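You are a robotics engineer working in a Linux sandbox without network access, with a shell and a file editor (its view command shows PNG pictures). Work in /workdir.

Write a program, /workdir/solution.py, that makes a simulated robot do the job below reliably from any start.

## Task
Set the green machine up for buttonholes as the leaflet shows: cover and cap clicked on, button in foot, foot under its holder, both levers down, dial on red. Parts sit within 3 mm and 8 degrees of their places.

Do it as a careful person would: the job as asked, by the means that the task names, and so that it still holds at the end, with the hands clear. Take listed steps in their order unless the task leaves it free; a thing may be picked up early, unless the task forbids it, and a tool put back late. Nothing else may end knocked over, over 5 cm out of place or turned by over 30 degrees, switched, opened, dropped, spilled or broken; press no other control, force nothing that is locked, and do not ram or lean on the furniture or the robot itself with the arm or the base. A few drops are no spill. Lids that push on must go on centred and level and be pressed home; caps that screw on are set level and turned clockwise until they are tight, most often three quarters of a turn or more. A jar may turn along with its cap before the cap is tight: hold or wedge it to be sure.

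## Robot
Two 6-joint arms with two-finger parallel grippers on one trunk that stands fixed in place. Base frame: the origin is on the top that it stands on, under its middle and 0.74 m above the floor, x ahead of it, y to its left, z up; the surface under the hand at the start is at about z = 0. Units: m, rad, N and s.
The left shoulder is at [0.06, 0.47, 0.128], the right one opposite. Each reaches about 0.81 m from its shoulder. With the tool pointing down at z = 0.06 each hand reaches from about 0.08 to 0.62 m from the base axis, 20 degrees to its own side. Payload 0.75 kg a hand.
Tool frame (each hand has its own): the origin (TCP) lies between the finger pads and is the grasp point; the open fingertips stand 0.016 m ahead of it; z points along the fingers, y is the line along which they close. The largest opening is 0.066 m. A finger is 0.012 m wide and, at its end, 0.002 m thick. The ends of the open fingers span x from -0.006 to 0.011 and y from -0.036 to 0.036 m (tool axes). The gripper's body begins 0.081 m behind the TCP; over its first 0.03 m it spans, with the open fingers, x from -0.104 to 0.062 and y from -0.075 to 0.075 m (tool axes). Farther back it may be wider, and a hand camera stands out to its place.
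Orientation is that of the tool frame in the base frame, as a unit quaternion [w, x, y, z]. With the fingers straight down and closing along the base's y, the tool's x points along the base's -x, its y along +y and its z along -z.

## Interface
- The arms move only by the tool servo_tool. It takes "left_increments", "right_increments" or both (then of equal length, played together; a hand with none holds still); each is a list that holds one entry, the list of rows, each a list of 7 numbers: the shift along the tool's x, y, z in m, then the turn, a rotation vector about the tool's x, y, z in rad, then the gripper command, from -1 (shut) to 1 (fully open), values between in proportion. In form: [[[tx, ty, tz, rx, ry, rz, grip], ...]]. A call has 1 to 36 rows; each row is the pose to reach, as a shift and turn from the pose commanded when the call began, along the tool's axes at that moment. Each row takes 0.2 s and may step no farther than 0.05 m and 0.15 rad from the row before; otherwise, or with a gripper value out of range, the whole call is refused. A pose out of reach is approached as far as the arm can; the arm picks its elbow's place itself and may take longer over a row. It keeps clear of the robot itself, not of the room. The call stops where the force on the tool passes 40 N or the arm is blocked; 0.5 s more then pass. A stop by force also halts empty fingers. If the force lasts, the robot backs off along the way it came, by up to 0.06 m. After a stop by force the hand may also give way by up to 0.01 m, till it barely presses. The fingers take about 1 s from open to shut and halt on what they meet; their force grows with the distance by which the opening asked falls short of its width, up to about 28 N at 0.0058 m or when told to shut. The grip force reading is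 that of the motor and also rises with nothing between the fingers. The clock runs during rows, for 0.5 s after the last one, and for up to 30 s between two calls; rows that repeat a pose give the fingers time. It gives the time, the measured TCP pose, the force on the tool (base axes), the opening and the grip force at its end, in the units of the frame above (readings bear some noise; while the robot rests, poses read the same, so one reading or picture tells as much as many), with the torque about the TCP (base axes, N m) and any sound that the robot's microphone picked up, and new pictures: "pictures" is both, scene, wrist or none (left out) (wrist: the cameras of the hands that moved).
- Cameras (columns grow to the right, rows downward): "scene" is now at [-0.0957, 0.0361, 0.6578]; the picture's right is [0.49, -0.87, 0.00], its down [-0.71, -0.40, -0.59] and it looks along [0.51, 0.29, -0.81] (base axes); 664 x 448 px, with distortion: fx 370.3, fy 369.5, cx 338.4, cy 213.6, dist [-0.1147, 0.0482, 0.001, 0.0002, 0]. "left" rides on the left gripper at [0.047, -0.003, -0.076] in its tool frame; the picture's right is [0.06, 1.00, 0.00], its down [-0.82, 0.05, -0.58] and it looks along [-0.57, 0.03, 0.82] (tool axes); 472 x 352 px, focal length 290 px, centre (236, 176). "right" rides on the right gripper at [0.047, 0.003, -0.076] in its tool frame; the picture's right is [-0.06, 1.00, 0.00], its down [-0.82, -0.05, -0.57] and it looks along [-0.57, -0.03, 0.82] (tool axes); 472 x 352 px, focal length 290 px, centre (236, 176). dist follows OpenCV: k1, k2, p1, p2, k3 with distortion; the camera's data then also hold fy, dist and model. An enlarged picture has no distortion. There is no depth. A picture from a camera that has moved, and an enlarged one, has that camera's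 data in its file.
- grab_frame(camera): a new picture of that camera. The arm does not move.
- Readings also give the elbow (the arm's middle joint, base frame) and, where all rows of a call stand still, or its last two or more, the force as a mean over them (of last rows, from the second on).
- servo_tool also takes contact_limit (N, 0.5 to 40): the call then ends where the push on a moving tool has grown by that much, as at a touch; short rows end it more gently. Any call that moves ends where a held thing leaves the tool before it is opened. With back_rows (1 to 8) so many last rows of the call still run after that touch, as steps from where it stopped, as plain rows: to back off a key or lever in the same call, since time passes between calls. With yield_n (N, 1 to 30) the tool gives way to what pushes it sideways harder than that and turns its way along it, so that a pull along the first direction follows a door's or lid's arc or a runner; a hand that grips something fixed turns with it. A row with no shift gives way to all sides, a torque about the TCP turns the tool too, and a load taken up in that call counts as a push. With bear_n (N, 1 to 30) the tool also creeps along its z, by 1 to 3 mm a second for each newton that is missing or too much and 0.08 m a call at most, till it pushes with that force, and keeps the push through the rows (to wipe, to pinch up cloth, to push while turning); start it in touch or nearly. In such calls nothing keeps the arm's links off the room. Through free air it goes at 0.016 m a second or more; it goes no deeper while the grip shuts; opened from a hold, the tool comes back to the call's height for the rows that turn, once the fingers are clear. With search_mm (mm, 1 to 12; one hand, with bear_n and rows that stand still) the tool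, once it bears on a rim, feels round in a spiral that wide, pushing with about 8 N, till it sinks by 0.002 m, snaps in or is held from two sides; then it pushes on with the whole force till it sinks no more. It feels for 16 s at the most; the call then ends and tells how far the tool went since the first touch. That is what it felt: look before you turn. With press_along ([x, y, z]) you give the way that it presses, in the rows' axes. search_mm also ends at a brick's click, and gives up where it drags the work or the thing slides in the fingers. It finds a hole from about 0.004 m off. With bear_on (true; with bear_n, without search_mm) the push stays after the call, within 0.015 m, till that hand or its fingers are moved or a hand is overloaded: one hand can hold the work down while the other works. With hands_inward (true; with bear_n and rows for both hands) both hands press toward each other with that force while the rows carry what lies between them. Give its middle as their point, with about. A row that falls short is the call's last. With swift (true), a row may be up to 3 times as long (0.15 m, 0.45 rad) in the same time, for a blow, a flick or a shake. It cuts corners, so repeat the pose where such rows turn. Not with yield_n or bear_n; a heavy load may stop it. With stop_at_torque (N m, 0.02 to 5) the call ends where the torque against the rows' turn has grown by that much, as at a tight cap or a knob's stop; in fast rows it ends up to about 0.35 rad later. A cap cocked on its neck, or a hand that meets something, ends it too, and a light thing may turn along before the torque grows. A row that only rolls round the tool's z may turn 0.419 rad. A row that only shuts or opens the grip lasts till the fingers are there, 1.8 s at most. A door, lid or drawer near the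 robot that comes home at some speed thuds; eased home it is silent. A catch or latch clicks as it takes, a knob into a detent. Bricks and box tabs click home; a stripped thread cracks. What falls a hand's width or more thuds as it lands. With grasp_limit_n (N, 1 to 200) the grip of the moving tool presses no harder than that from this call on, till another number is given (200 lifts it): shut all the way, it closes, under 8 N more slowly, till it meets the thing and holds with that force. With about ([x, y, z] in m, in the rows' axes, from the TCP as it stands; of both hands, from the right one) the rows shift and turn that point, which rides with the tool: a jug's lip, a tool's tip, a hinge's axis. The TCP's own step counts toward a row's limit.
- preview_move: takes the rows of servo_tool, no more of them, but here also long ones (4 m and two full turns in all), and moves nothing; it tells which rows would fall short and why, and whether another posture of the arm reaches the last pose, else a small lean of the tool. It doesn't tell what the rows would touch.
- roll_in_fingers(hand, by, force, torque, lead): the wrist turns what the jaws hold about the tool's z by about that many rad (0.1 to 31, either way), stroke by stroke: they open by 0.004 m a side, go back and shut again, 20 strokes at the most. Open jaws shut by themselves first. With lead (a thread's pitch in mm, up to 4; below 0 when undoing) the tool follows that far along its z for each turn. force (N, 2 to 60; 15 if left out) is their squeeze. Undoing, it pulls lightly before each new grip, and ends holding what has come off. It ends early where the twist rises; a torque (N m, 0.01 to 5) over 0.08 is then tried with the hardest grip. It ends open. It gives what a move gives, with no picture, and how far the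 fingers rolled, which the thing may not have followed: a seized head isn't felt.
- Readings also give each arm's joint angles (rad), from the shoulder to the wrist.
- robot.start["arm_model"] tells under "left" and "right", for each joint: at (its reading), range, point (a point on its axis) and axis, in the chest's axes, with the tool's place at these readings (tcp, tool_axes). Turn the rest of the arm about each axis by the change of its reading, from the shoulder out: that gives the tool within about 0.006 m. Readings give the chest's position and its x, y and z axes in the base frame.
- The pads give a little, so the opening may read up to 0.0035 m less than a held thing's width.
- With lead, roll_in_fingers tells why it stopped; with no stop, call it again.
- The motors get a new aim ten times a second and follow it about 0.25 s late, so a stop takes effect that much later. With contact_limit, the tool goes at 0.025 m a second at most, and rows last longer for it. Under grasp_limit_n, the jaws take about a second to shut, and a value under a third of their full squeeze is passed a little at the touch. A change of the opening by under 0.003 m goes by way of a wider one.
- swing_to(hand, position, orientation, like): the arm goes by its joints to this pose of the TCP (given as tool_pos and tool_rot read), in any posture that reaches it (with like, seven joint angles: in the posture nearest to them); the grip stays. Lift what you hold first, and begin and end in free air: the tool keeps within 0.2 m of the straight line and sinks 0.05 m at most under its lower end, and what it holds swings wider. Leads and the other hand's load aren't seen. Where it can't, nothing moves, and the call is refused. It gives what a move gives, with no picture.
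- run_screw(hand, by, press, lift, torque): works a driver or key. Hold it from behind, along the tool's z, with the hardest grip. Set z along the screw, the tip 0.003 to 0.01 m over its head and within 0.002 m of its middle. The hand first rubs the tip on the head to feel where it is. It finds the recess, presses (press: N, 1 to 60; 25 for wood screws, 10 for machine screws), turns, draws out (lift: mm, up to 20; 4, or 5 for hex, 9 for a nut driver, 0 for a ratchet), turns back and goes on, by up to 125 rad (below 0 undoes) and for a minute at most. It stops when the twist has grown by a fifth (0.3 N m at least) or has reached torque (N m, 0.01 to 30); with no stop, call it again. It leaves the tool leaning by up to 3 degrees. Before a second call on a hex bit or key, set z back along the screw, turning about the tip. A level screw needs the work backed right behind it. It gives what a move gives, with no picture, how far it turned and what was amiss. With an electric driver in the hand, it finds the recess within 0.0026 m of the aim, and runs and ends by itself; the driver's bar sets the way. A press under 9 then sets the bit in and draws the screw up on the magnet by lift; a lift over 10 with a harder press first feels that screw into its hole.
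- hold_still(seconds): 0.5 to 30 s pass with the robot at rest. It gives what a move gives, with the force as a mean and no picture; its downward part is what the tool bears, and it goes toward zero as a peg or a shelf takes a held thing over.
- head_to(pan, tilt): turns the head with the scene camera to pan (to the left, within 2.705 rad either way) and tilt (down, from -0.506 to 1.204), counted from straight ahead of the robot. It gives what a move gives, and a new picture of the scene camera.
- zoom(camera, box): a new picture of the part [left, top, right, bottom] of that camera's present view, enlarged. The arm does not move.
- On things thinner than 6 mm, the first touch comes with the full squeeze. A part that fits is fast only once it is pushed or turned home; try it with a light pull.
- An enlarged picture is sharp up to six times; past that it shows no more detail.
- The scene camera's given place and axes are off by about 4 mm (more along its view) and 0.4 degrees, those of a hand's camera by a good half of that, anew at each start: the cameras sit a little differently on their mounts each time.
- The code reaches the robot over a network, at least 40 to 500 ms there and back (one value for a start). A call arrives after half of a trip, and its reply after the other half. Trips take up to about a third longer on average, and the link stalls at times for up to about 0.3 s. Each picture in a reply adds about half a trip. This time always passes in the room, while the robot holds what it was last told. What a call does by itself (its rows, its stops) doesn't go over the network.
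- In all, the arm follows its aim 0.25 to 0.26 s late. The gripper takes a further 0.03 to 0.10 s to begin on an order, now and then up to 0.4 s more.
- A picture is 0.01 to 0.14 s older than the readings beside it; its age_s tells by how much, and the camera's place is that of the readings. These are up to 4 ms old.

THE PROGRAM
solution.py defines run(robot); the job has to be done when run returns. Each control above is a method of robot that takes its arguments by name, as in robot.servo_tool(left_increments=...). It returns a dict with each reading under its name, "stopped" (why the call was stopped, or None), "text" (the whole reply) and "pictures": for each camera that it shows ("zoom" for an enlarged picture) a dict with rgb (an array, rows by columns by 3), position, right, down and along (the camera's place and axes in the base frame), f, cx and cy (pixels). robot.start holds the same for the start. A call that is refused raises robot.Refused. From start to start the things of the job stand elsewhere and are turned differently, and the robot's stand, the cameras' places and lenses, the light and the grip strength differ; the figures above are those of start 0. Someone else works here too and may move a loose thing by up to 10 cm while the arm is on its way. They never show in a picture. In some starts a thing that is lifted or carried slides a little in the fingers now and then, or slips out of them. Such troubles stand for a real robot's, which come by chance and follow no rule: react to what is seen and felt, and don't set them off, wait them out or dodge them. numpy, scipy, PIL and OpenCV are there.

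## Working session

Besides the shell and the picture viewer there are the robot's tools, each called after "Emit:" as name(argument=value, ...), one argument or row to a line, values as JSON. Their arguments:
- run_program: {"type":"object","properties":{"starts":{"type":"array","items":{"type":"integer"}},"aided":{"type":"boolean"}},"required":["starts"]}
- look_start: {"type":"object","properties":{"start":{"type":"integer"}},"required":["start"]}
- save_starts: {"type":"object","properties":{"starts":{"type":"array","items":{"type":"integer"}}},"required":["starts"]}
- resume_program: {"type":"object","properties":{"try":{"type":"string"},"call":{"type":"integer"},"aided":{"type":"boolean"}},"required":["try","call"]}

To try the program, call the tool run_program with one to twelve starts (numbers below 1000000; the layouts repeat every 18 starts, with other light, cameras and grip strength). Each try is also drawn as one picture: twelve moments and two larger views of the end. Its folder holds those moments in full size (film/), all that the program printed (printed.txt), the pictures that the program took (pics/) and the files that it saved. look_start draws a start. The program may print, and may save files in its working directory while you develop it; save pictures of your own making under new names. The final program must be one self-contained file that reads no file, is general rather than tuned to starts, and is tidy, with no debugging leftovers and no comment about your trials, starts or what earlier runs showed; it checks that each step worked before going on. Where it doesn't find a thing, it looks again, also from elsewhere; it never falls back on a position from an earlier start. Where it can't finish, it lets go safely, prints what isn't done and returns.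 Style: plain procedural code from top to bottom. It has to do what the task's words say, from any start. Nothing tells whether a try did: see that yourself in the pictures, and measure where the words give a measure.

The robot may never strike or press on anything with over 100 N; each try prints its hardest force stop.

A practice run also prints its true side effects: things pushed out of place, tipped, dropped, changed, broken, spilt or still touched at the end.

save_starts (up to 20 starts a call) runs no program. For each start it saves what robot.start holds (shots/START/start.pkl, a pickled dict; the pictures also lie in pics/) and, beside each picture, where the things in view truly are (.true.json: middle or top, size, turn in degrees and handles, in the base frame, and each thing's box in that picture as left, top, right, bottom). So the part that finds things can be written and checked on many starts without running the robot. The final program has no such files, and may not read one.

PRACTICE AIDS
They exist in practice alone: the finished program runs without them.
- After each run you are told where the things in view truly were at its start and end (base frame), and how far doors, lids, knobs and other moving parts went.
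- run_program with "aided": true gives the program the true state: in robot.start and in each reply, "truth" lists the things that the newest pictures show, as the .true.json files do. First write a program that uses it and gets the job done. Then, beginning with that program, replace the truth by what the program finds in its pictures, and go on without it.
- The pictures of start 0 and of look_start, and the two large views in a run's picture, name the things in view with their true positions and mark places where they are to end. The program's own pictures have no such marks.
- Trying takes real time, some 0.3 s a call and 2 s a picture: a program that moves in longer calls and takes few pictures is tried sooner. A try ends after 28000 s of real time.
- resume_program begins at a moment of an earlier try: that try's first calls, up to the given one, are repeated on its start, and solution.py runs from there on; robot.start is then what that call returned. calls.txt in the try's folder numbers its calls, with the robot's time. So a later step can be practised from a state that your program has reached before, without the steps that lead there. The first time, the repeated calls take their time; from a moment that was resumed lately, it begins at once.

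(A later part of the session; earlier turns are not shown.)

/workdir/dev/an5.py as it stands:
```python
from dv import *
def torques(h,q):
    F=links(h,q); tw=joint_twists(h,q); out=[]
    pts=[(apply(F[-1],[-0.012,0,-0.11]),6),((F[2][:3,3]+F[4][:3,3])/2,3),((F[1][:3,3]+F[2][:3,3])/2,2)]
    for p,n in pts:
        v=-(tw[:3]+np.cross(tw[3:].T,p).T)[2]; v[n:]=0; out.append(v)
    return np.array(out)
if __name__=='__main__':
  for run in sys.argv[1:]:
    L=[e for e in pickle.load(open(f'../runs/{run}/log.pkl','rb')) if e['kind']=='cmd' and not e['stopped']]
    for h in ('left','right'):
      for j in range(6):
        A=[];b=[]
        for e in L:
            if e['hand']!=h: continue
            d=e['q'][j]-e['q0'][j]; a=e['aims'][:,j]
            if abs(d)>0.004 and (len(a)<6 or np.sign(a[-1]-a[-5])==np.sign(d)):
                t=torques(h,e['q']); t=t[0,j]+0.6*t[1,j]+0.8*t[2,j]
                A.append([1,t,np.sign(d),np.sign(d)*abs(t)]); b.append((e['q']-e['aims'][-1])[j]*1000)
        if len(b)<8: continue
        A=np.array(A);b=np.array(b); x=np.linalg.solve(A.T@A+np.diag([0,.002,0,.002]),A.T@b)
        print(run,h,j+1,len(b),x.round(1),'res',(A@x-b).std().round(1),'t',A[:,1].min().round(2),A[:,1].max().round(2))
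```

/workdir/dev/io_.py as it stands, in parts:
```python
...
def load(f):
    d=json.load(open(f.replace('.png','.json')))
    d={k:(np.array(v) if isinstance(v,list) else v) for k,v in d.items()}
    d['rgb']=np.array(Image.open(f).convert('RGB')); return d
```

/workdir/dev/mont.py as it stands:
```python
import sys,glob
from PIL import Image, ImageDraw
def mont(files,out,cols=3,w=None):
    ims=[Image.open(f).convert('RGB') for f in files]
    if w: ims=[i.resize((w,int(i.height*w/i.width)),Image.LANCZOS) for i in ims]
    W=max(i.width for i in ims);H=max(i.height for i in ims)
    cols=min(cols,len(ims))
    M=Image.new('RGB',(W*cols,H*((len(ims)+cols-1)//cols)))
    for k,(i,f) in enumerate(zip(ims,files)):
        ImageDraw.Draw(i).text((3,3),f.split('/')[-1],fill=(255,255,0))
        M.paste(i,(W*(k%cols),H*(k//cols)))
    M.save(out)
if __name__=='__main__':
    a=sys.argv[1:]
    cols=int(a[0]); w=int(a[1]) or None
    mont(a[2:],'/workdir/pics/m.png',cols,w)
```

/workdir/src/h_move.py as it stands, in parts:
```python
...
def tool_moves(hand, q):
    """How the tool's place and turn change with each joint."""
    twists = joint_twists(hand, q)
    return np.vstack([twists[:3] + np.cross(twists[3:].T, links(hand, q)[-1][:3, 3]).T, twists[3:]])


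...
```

View /workdir/start0/pics/000_scene.png

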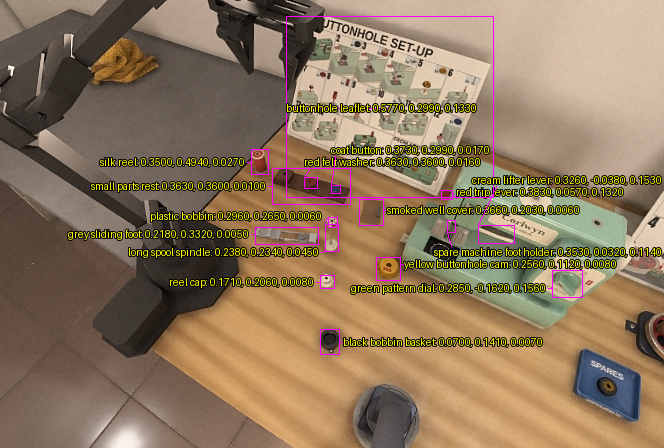

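```bash
cd /workdir; ls runs/002_start0/pics runs/005_start6/pics runs/003_start0/pics runs/004_start1/pics | head -150; tail -30 runs/014_start13/printed.txt; cat shots/0/pics/000_scene.true.json | head -c 3500
```

```text
runs/002_start0/pics:
000_left.json
000_left.png
000_right.json
000_right.png
000_scene.json
000_scene.png
001_scene.json
001_scene.png
002_zoom.json
002_zoom.png
003_zoom.json
003_zoom.png
004_zoom.json
004_zoom.png
005_zoom.json
005_zoom.png
006_zoom.json
006_zoom.png
007_zoom.json
007_zoom.png
008_zoom.json
008_zoom.png
009_zoom.json
009_zoom.png
010_zoom.json
010_zoom.png
011_zoom.json
011_zoom.png
012_zoom.json
012_zoom.png
013_zoom.json
013_zoom.png
014_zoom.json
014_zoom.png
015_zoom.json
015_zoom.png
016_zoom.json
016_zoom.png

runs/003_start0/pics:
000_left.json
000_left.png
000_right.json
000_right.png
000_scene.json
000_scene.png
001_scene.json
001_scene.png
002_zoom.json
002_zoom.png
003_zoom.json
003_zoom.png
004_zoom.json
004_zoom.png
005_zoom.json
005_zoom.png
006_zoom.json
006_zoom.png
008_left.json
008_left.png
008_scene.json
008_scene.png
009_zoom.json
009_zoom.png
010_left.json
010_left.png
010_scene.json
010_scene.png
011_zoom.json
011_zoom.png
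012_left.json
012_left.png
012_scene.json
012_scene.png
013_zoom.json
013_zoom.png
015_left.json
015_left.png
015_scene.json
015_scene.png
016_zoom.json
016_zoom.png

runs/004_start1/pics:
000_left.json
000_left.png
000_right.json
000_right.png
000_scene.json
000_scene.png
001_left.json
001_left.png
002_zoom.json
002_zoom.png
003_left.json
003_left.png
005_zoom.json
005_zoom.png
006_left.json
006_left.png
007_zoom.json
007_zoom.png
008_left.json
008_left.png
010_zoom.json
010_zoom.png
011_left.json
011_left.png
012_zoom.json
012_zoom.png
013_left.json
013_left.png
015_zoom.json
015_zoom.png
016_left.json
016_left.png
017_zoom.json
017_zoom.png
018_left.json
018_left.png
020_zoom.json
020_zoom.png
021_left.json
021_left.png
022_zoom.json
022_zoom.png
023_left.json
023_left.png
025_zoom.json
025_zoom.png

runs/005_start6/pics:
000_left.json
000_left.png
000_right.json
000_right.png
000_scene.json
000_scene.png
001_scene.json
001_scene.png
002_zoom.json
002_zoom.png
003_zoom.json
003_zoom.png
004_zoom.json
004_zoom.png
005_right.json
005_right.png
006_zoom.json
0.0012 0.36 1.76 0.68 1.23 0.39 0.49 end [ 0.5  0.1 -0.1] 15
0.0012 1.01 0.68 0.40 0.33 0.17 0.32 end [ 0.1 -0.5  0.9] 8
0.0012 1.96 1.38 1.21 0.43 0.39 0.33 end [ 0.1  0.1 -0.8] 15
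0.0012 0.84 0.85 0.86 0.65 0.66 1.08 end [-0.3  0.1  1.4] 9
0.003 1.39 2.56 1.55 0.80 0.31 0.22 end [ 0.1 -1.2 -0.8] 6
0.003 1.21 1.24 0.65 0.21 1.77 0.81 end [-0.3 -0.1 -0.1] 10
0.003 1.45 0.77 0.62 0.65 0.65 0.84 end [-0.   0.5 -0.9] 14
0.003 0.72 0.29 0.27 0.27 0.31 0.25 end [-0.2 -0.5  1.6] 8
0.1 0.88 0.89 0.31 1.01 0.41 0.45 end [ 0.6 -0.2  0.3] 11
0.1 0.75 0.39 1.08 0.53 0.19 0.15 end [-0.2  0.4 -0.2] 3
0.1 0.42 0.30 0.82 0.45 0.52 0.34 end [ 0.1  0.1 -0. ] 6
0.1 1.97 1.24 0.45 0.99 0.47 0.36 end [-0.1 -0.3  0.4] 7
0.0012 2.58 0.80 0.64 0.10 end [ 0.2 -0.2  8.1] 23
0.0012 0.64 0.87 0.45 0.40 0.37 0.22 end [ 0.1  0.2 -2.1] 6
0.0012 1.00 0.63 1.81 0.62 0.68 0.79 end [ 0.2 -0.8 -0.7] 5
0.0012 1.45 0.63 0.51 0.28 0.21 0.19 end [0.3 0.2 0.6] 3
0.003 1.22 0.94 0.91 0.58 0.46 0.26 end [-1.8 -0.4  0.7] 12
0.003 0.91 0.61 0.63 0.38 1.23 0.65 end [-0.7  0.2 -2.8] 7
0.003 0.38 0.80 0.69 0.78 0.87 1.12 end [ 1.1 -0.9 -0.1] 9
0.003 0.35 1.14 1.05 0.75 0.52 0.46 end [-0.   0.7 -2.1] 6
0.1 1.17 0.80 0.75 0.57 0.46 0.11 end [-0.4  0.1  1.4] 9
0.1 0.32 0.42 0.14 end [ 0.2 -0.1 -0.2] 11
0.1 1.16 0.53 0.45 0.55 0.74 0.88 end [-0.9  0.4  0.1] 8
0.1 1.87 1.72 0.40 0.11 end [ 0.3 -0.3  0.4] 5
{"time_s": 0.0, "things": [{"name": "black bobbin basket", "centre": [0.07, 0.141, 0.007], "size": [0.04, 0.035, 0.014], "yaw": -141.0, "tilt": 0, "foot_top_z": [0.0, 0.014], "box": [320, 329, 339, 354]}, {"name": "plastic bobbin", "centre": [0.296, 0.265, 0.006], "size": [0.02, 0.02, 0.012], "yaw": 155.0, "tilt": 0, "foot_top_z": [0.0, 0.012], "box": [328, 217, 337, 227]}, {"name": "yellow buttonhole cam", "centre": [0.256, 0.112, 0.008], "size": [0.048, 0.048, 0.015], "yaw": -82.0, "tilt": 0, "foot_top_z": [0.0, 0.015], "box": [376, 257, 400, 280]}, {"name": "long spool spindle", "centre": [0.238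, 0.234, 0.045], "size": [0.026, 0.026, 0.09], "yaw": 180.0, "tilt": 0, "foot_top_z": [0.0, 0.09], "box": [325, 224, 338, 251]}, {"name": "red felt washer", "centre": [0.363, 0.36, 0.016], "size": [0.028, 0.028, 0.004], "yaw": -81.0, "tilt": 0, "foot_top_z": [0.014, 0.018], "box": [304, 177, 317, 188]}, {"name": "silk reel", "centre": [0.35, 0.494, 0.027], "size": [0.03, 0.03, 0.054], "yaw": 57.0, "tilt": 0, "foot_top_z": [0.0, 0.054], "box": [251, 149, 268, 174]}, {"name": "grey sliding foot", "centre": [0.218, 0.332, 0.005], "size": [0.026, 0.131, 0.009], "yaw": 21.0, "tilt": 0, "foot_top_z": [0.0, 0.009], "box": [255, 227, 318, 244]}, {"name": "coat button", "centre": [0.373, 0.299, 0.017], "size": [0.02, 0.02, 0.005], "yaw": -81.0, "tilt": 0, "foot_top_z": [0.014, 0.019], "box": [331, 185, 340, 193]}, {"name": "smoked well cover", "centre": [0.366, 0.203, 0.006], "size": [0.065, 0.043, 0.011], "yaw": 17.0, "tilt": 0, "foot_top_z": [0.0, 0.011], "box": [359, 199, 383, 225]}, {"name": "reel cap", "centre": [0.171, 0.206, 0.008], "size": [0.028, 0.028, 0.015], "yaw": 29.0, "tilt": 0, "foot_top_z": [0.0, 0.015], "box": [320, 275, 334, 288]}, {"name": "green pattern dial", "centre": [0.285, -0.162, 0.156], "handles": [[0.28, -0.162, 0.156]], "moves": "turns", "axis": [1.0, 0.0, 0.0], "pivot": [0.292, -0.162, 0.156], "now": -60.0, "shut_open": [-60.0, 60.0], "box": [552, 270, 582, 297]}, {"name": "small parts rest", "centre": [0.363, 0.36, 0.01], "size": [0.18, 0.044, 0.02], "yaw": -81.0, "tilt": 0, "foot_top_z": [0.0, 0.02], "box": [272, 168, 350, 204]}, {"name": "red trip lever", "centre": [0.383, 0.057, 0.132], "handles": [[0.383, 0.065, 0.13]], "moves": "slides", "axis": [0.0, 0.0, -1.0], "now": 0.0, "shut_open": [0.0, 0.036], "box": [441, 190, 452, 199]}, {"name": "spare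 machine foot holder", "centre": [0.353, 0.032, 0.114], "moves": "slides", "axis": [0.0, 0.0, -1.0], "now": 0.0, "shut_open": [0.0, 0.009], "box": [447, 220, 455, 232]}, {"name": "buttonhole leaflet", "centre": [0.577, 0.299, 0.133], "size": [0.42, 0.193, 0.265], "yaw": -91.0, "tilt": 0, "foot_top_z": [0.0, 0.265], "box": [286, 16, 493, 197]}, {"name": "cream lifter lever", "centre": [0.326, -0.038, 0.153], "handles": [[0.326, -0.059, 0.155]], "moves": "turns", "axis": [1.0, 0.0, 0.0], "pivot": [0.326, -0.013, 0.151], "now": 0.0, "shut_open": [0.0, 55.0], "box": [478, 225, 514, 243]}]}
```

```bash
cd /workdir; python dev/mont.py 4 1900 runs/002_start0/pics/00[2-9]_zoom.png runs/002_start0/pics/01[0-6]_zoom.png; cp pics/m.png pics/leaf.png; python dev/mont.py 4 1900 $(ls runs/005_start6/pics/*_zoom.png | head -20)
```

```text
(no output)
```

View /workdir/pics/leaf.png

```text
read_image /workdir/pics/leaf.png failed: ret.returncode=1, ret.stderr=b'convert: the picture is 7600x5664 pixels; each side may be at most 4096\n'
```

View /workdir/pics/m.png

```text
read_image /workdir/pics/m.png failed: ret.returncode=1, ret.stderr=b'convert: the picture is 7600x5664 pixels; each side may be at most 4096\n'
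```

```bash
cd /workdir; python dev/mont.py 4 480 runs/002_start0/pics/00[2-9]_zoom.png runs/002_start0/pics/01[0-6]_zoom.png; cp pics/m.png pics/leaf.png; python dev/mont.py 4 480 $(ls runs/005_start6/pics/*_zoom.png | head -16)
```

```text
(no output)
```

View /workdir/pics/leaf.png

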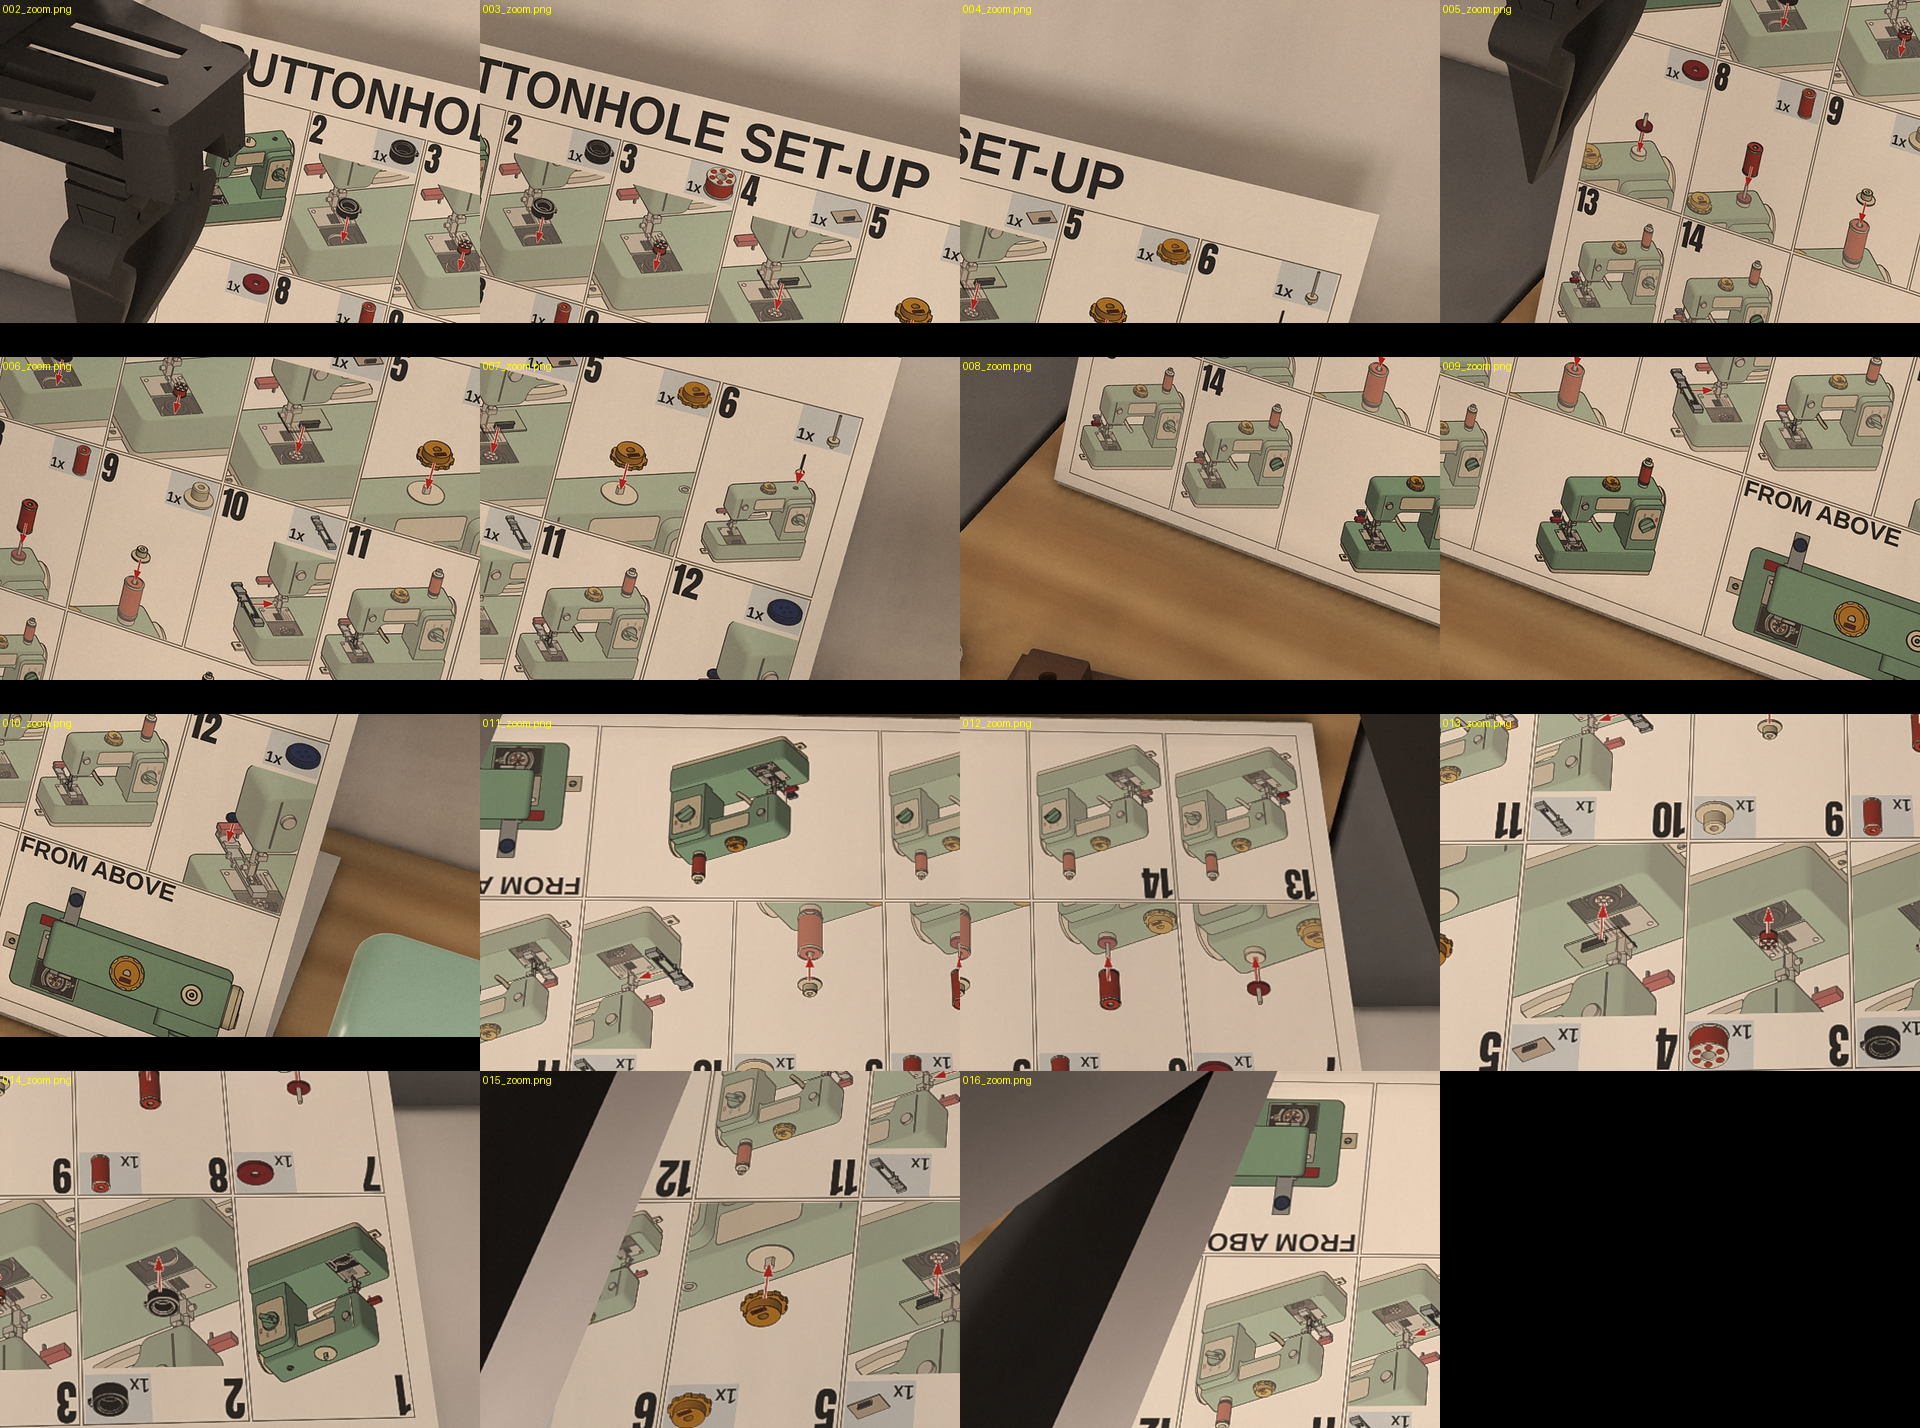

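View /workdir/pics/m.png

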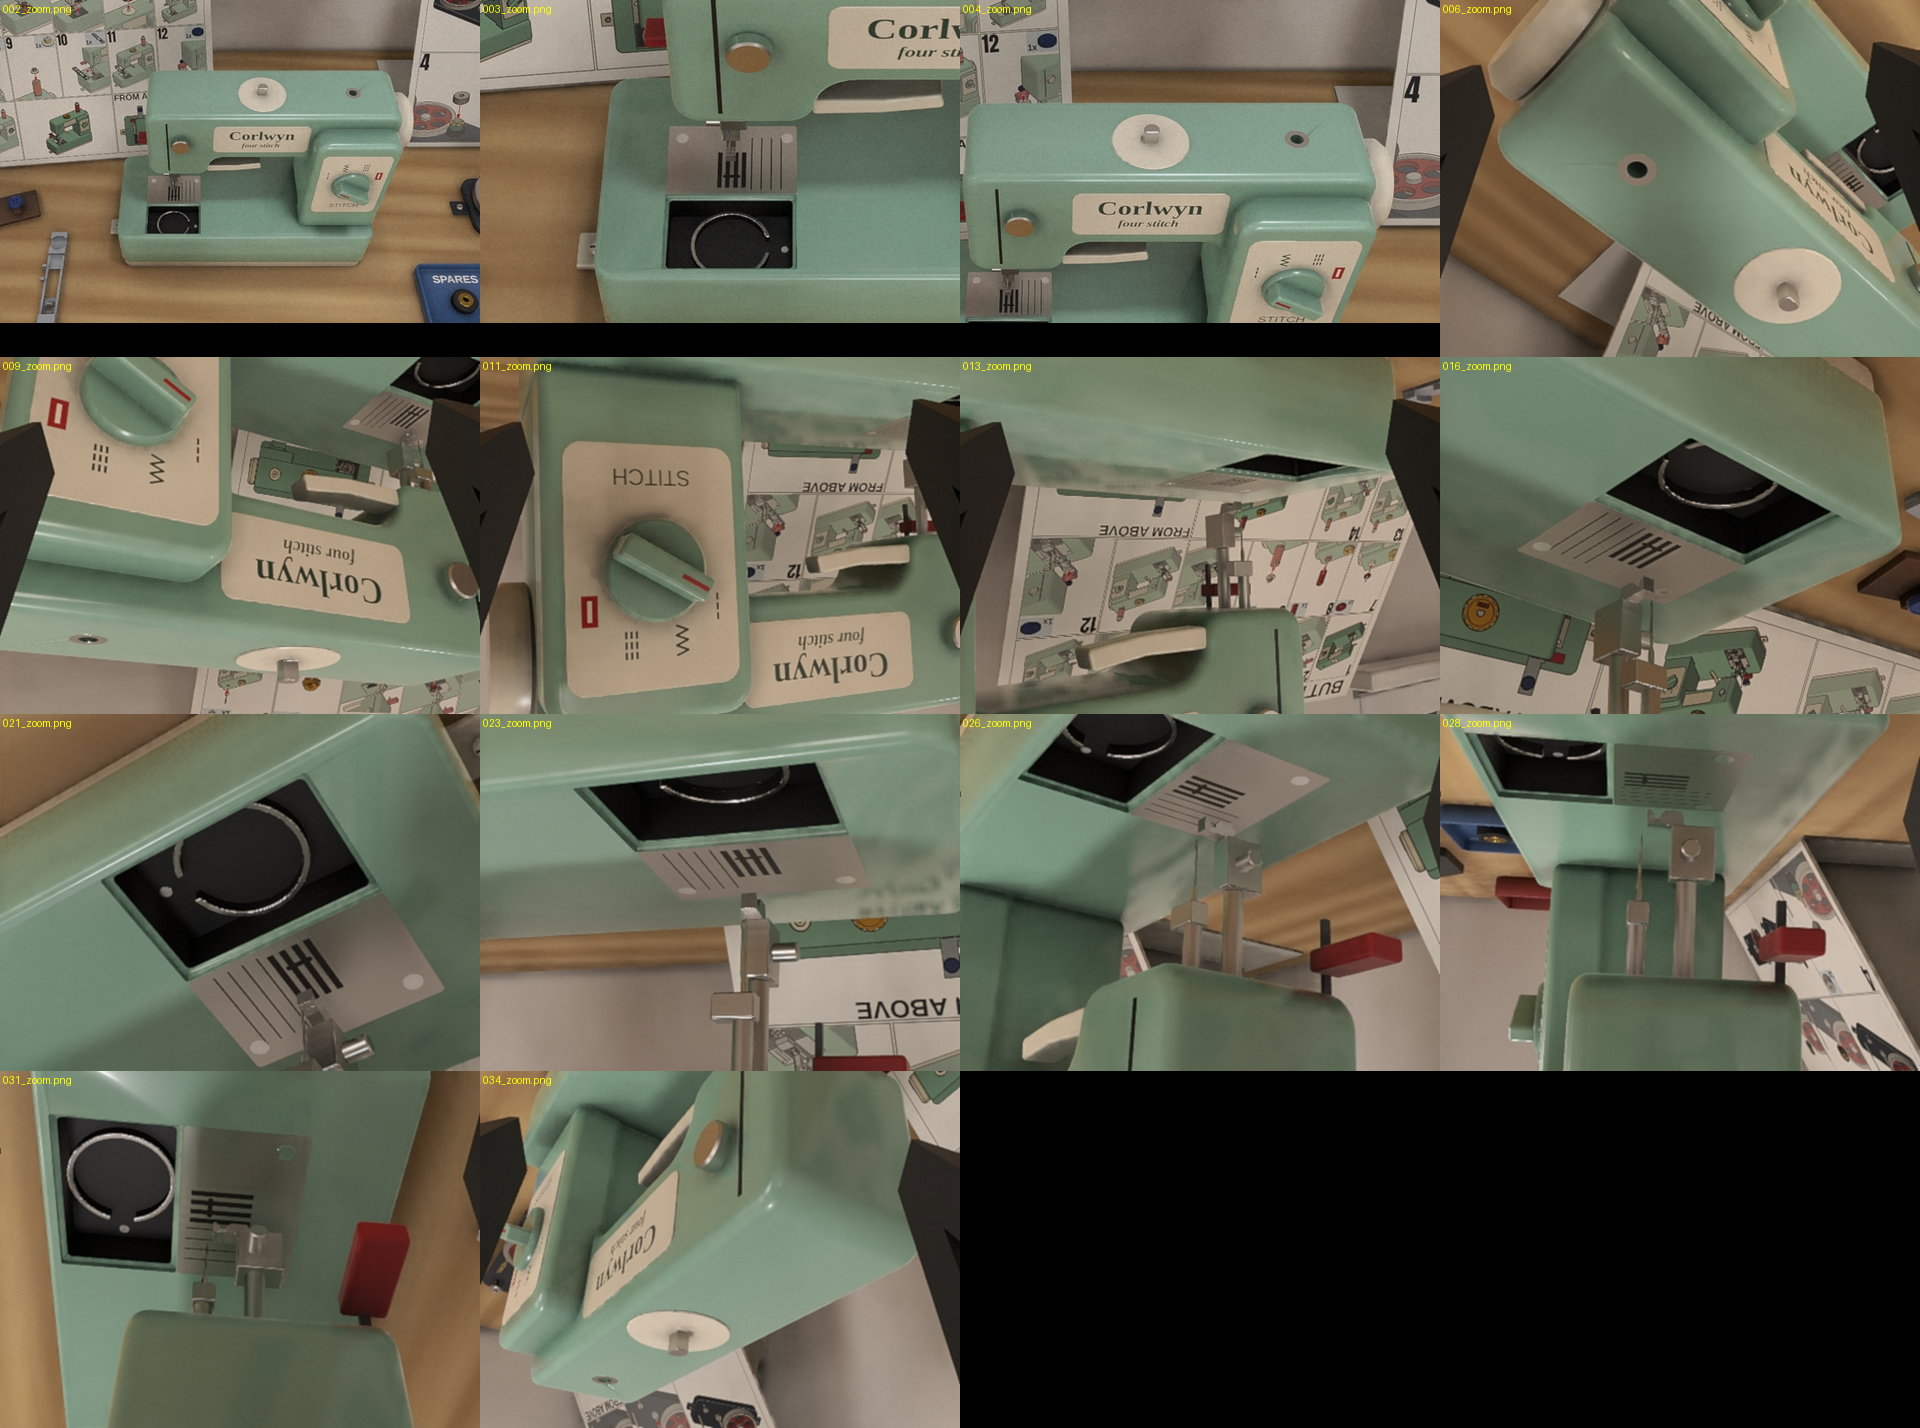

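```bash
cd /workdir/dev; cat > an7.py <<'E'
from an5 import *
import re
for run in ('010_start13','010_start0','010_start5','010_start16','014_start13'):
    L=[e for e in pickle.load(open(f'../runs/{run}/log.pkl','rb')) if e['kind']=='cmd' and not e['stopped']]
    if run=='010_start13': print(L[3]['text'])
    for h in ('left','right'):
        A=[];B=[];G=[]
        for e in L:
            if e['hand']!=h: continue
            g=lambda k: np.array(eval(re.search(h+'_'+k+r': (\[.*?\])',e['text']).group(1)))
            w=np.r_[g('ft_force'),g('torque')]; A.append(tool_moves(h,e['q']).T@w); B.append(e['q']-e['aims'][-1]); t=torques(h,e['q']); G.append(t[0]+.6*t[1]+.8*t[2])
        if len(A)<12: continue
        A=np.array(A);B=np.array(B);G=np.array(G); out=[]
        for j in range(6):
            M=np.c_[B[:,j],np.ones(len(B)),G[:,j]]; x=np.linalg.lstsq(M,A[:,j],rcond=None)[0]
            out.append(f"k{x[0]:.0f} c{x[1]:.2f} g{x[2]:.1f} r{(M@x-A[:,j]).std():.2f}/{A[:,j].std():.2f}")
        print(run,h,len(A),' | '.join(out))
E
python an7.py
```

```text
t: 19.6
left_tool_pos: [0.2481, 0.0608, 0.1848]
left_tool_rot: [0.103, 0.888, -0.235, 0.382]
left_ft_force: [1.9, -11.4, 0.6]
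left_torque: [0.17, 0.05, 0.2]
left_finger_gap: 0.0661
left_grip_force: 0.0
left_joint angles: [1.388, 0.007, 0.0, 1.923, -0.86, 0.819, -1.789]
left_elbow: [0.0711, 0.4091, 0.4279]
right_tool_pos: [0.3005, -0.4696, 0.3249]
right_tool_rot: [-0.007, -0.002, 1.0, 0.002]
right_ft_force: [-1.5, 0.1, -0.4]
right_torque: [-0.06, -0.06, -0.01]
right_finger_gap: 0.0661
right_grip_force: 0.1
right_joint angles: [0.0, -0.332, 0.0, 1.585, 0.003, 1.904, -0.003]
right_elbow: [0.0181, -0.47, 0.4311]
left joints allow a turn about the tool's z of: [1.222, -4.712]
chest position: [-0.0002, 0.0001, 0.128]
chest axes: [[1.0, 0.0, 0.0], [0.0, 1.0, 0.0], [0.0, 0.0, 1.0]]
head pan, tilt: [0.449, 0.979]
010_start13 left 109 k41 c-0.12 g0.0 r0.84/0.85 | k58 c0.29 g-0.8 r1.25/1.42 | k223 c10.97 g-27.6 r1.95/2.56 | k2 c-0.03 g1.4 r0.31/0.31 | k-70 c-0.29 g5.3 r1.77/1.80 | k1 c-0.00 g-14.0 r0.04/0.04
010_start13 right 106 k15 c0.20 g0.0 r1.12/1.12 | k33 c-0.38 g0.5 r1.16/1.26 | k265 c3.96 g-14.3 r1.67/2.64 | k12 c0.20 g-0.3 r0.34/0.34 | k-132 c-0.60 g18.1 r2.04/2.15 | k1 c-0.00 g23.0 r0.04/0.04
010_start0 left 36 k-21 c-0.14 g0.0 r0.82/0.83 | k56 c-0.47 g0.4 r1.15/1.33 | k352 c0.23 g-1.0 r1.46/2.62 | k-1 c0.14 g5.1 r0.34/0.34 | k-192 c1.00 g-4.7 r1.49/1.67 | k2 c-0.00 g-16.7 r0.05/0.05
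014_start13 left 183 k58 c-0.06 g0.0 r0.71/0.72 | k32 c-0.03 g-0.0 r0.48/0.56 | k367 c2.26 g-7.2 r1.18/1.94 | k15 c-0.04 g1.6 r0.23/0.23 | k8 c-0.33 g23.4 r1.34/1.34 | k2 c-0.00 g-3.2 r0.03/0.03
```

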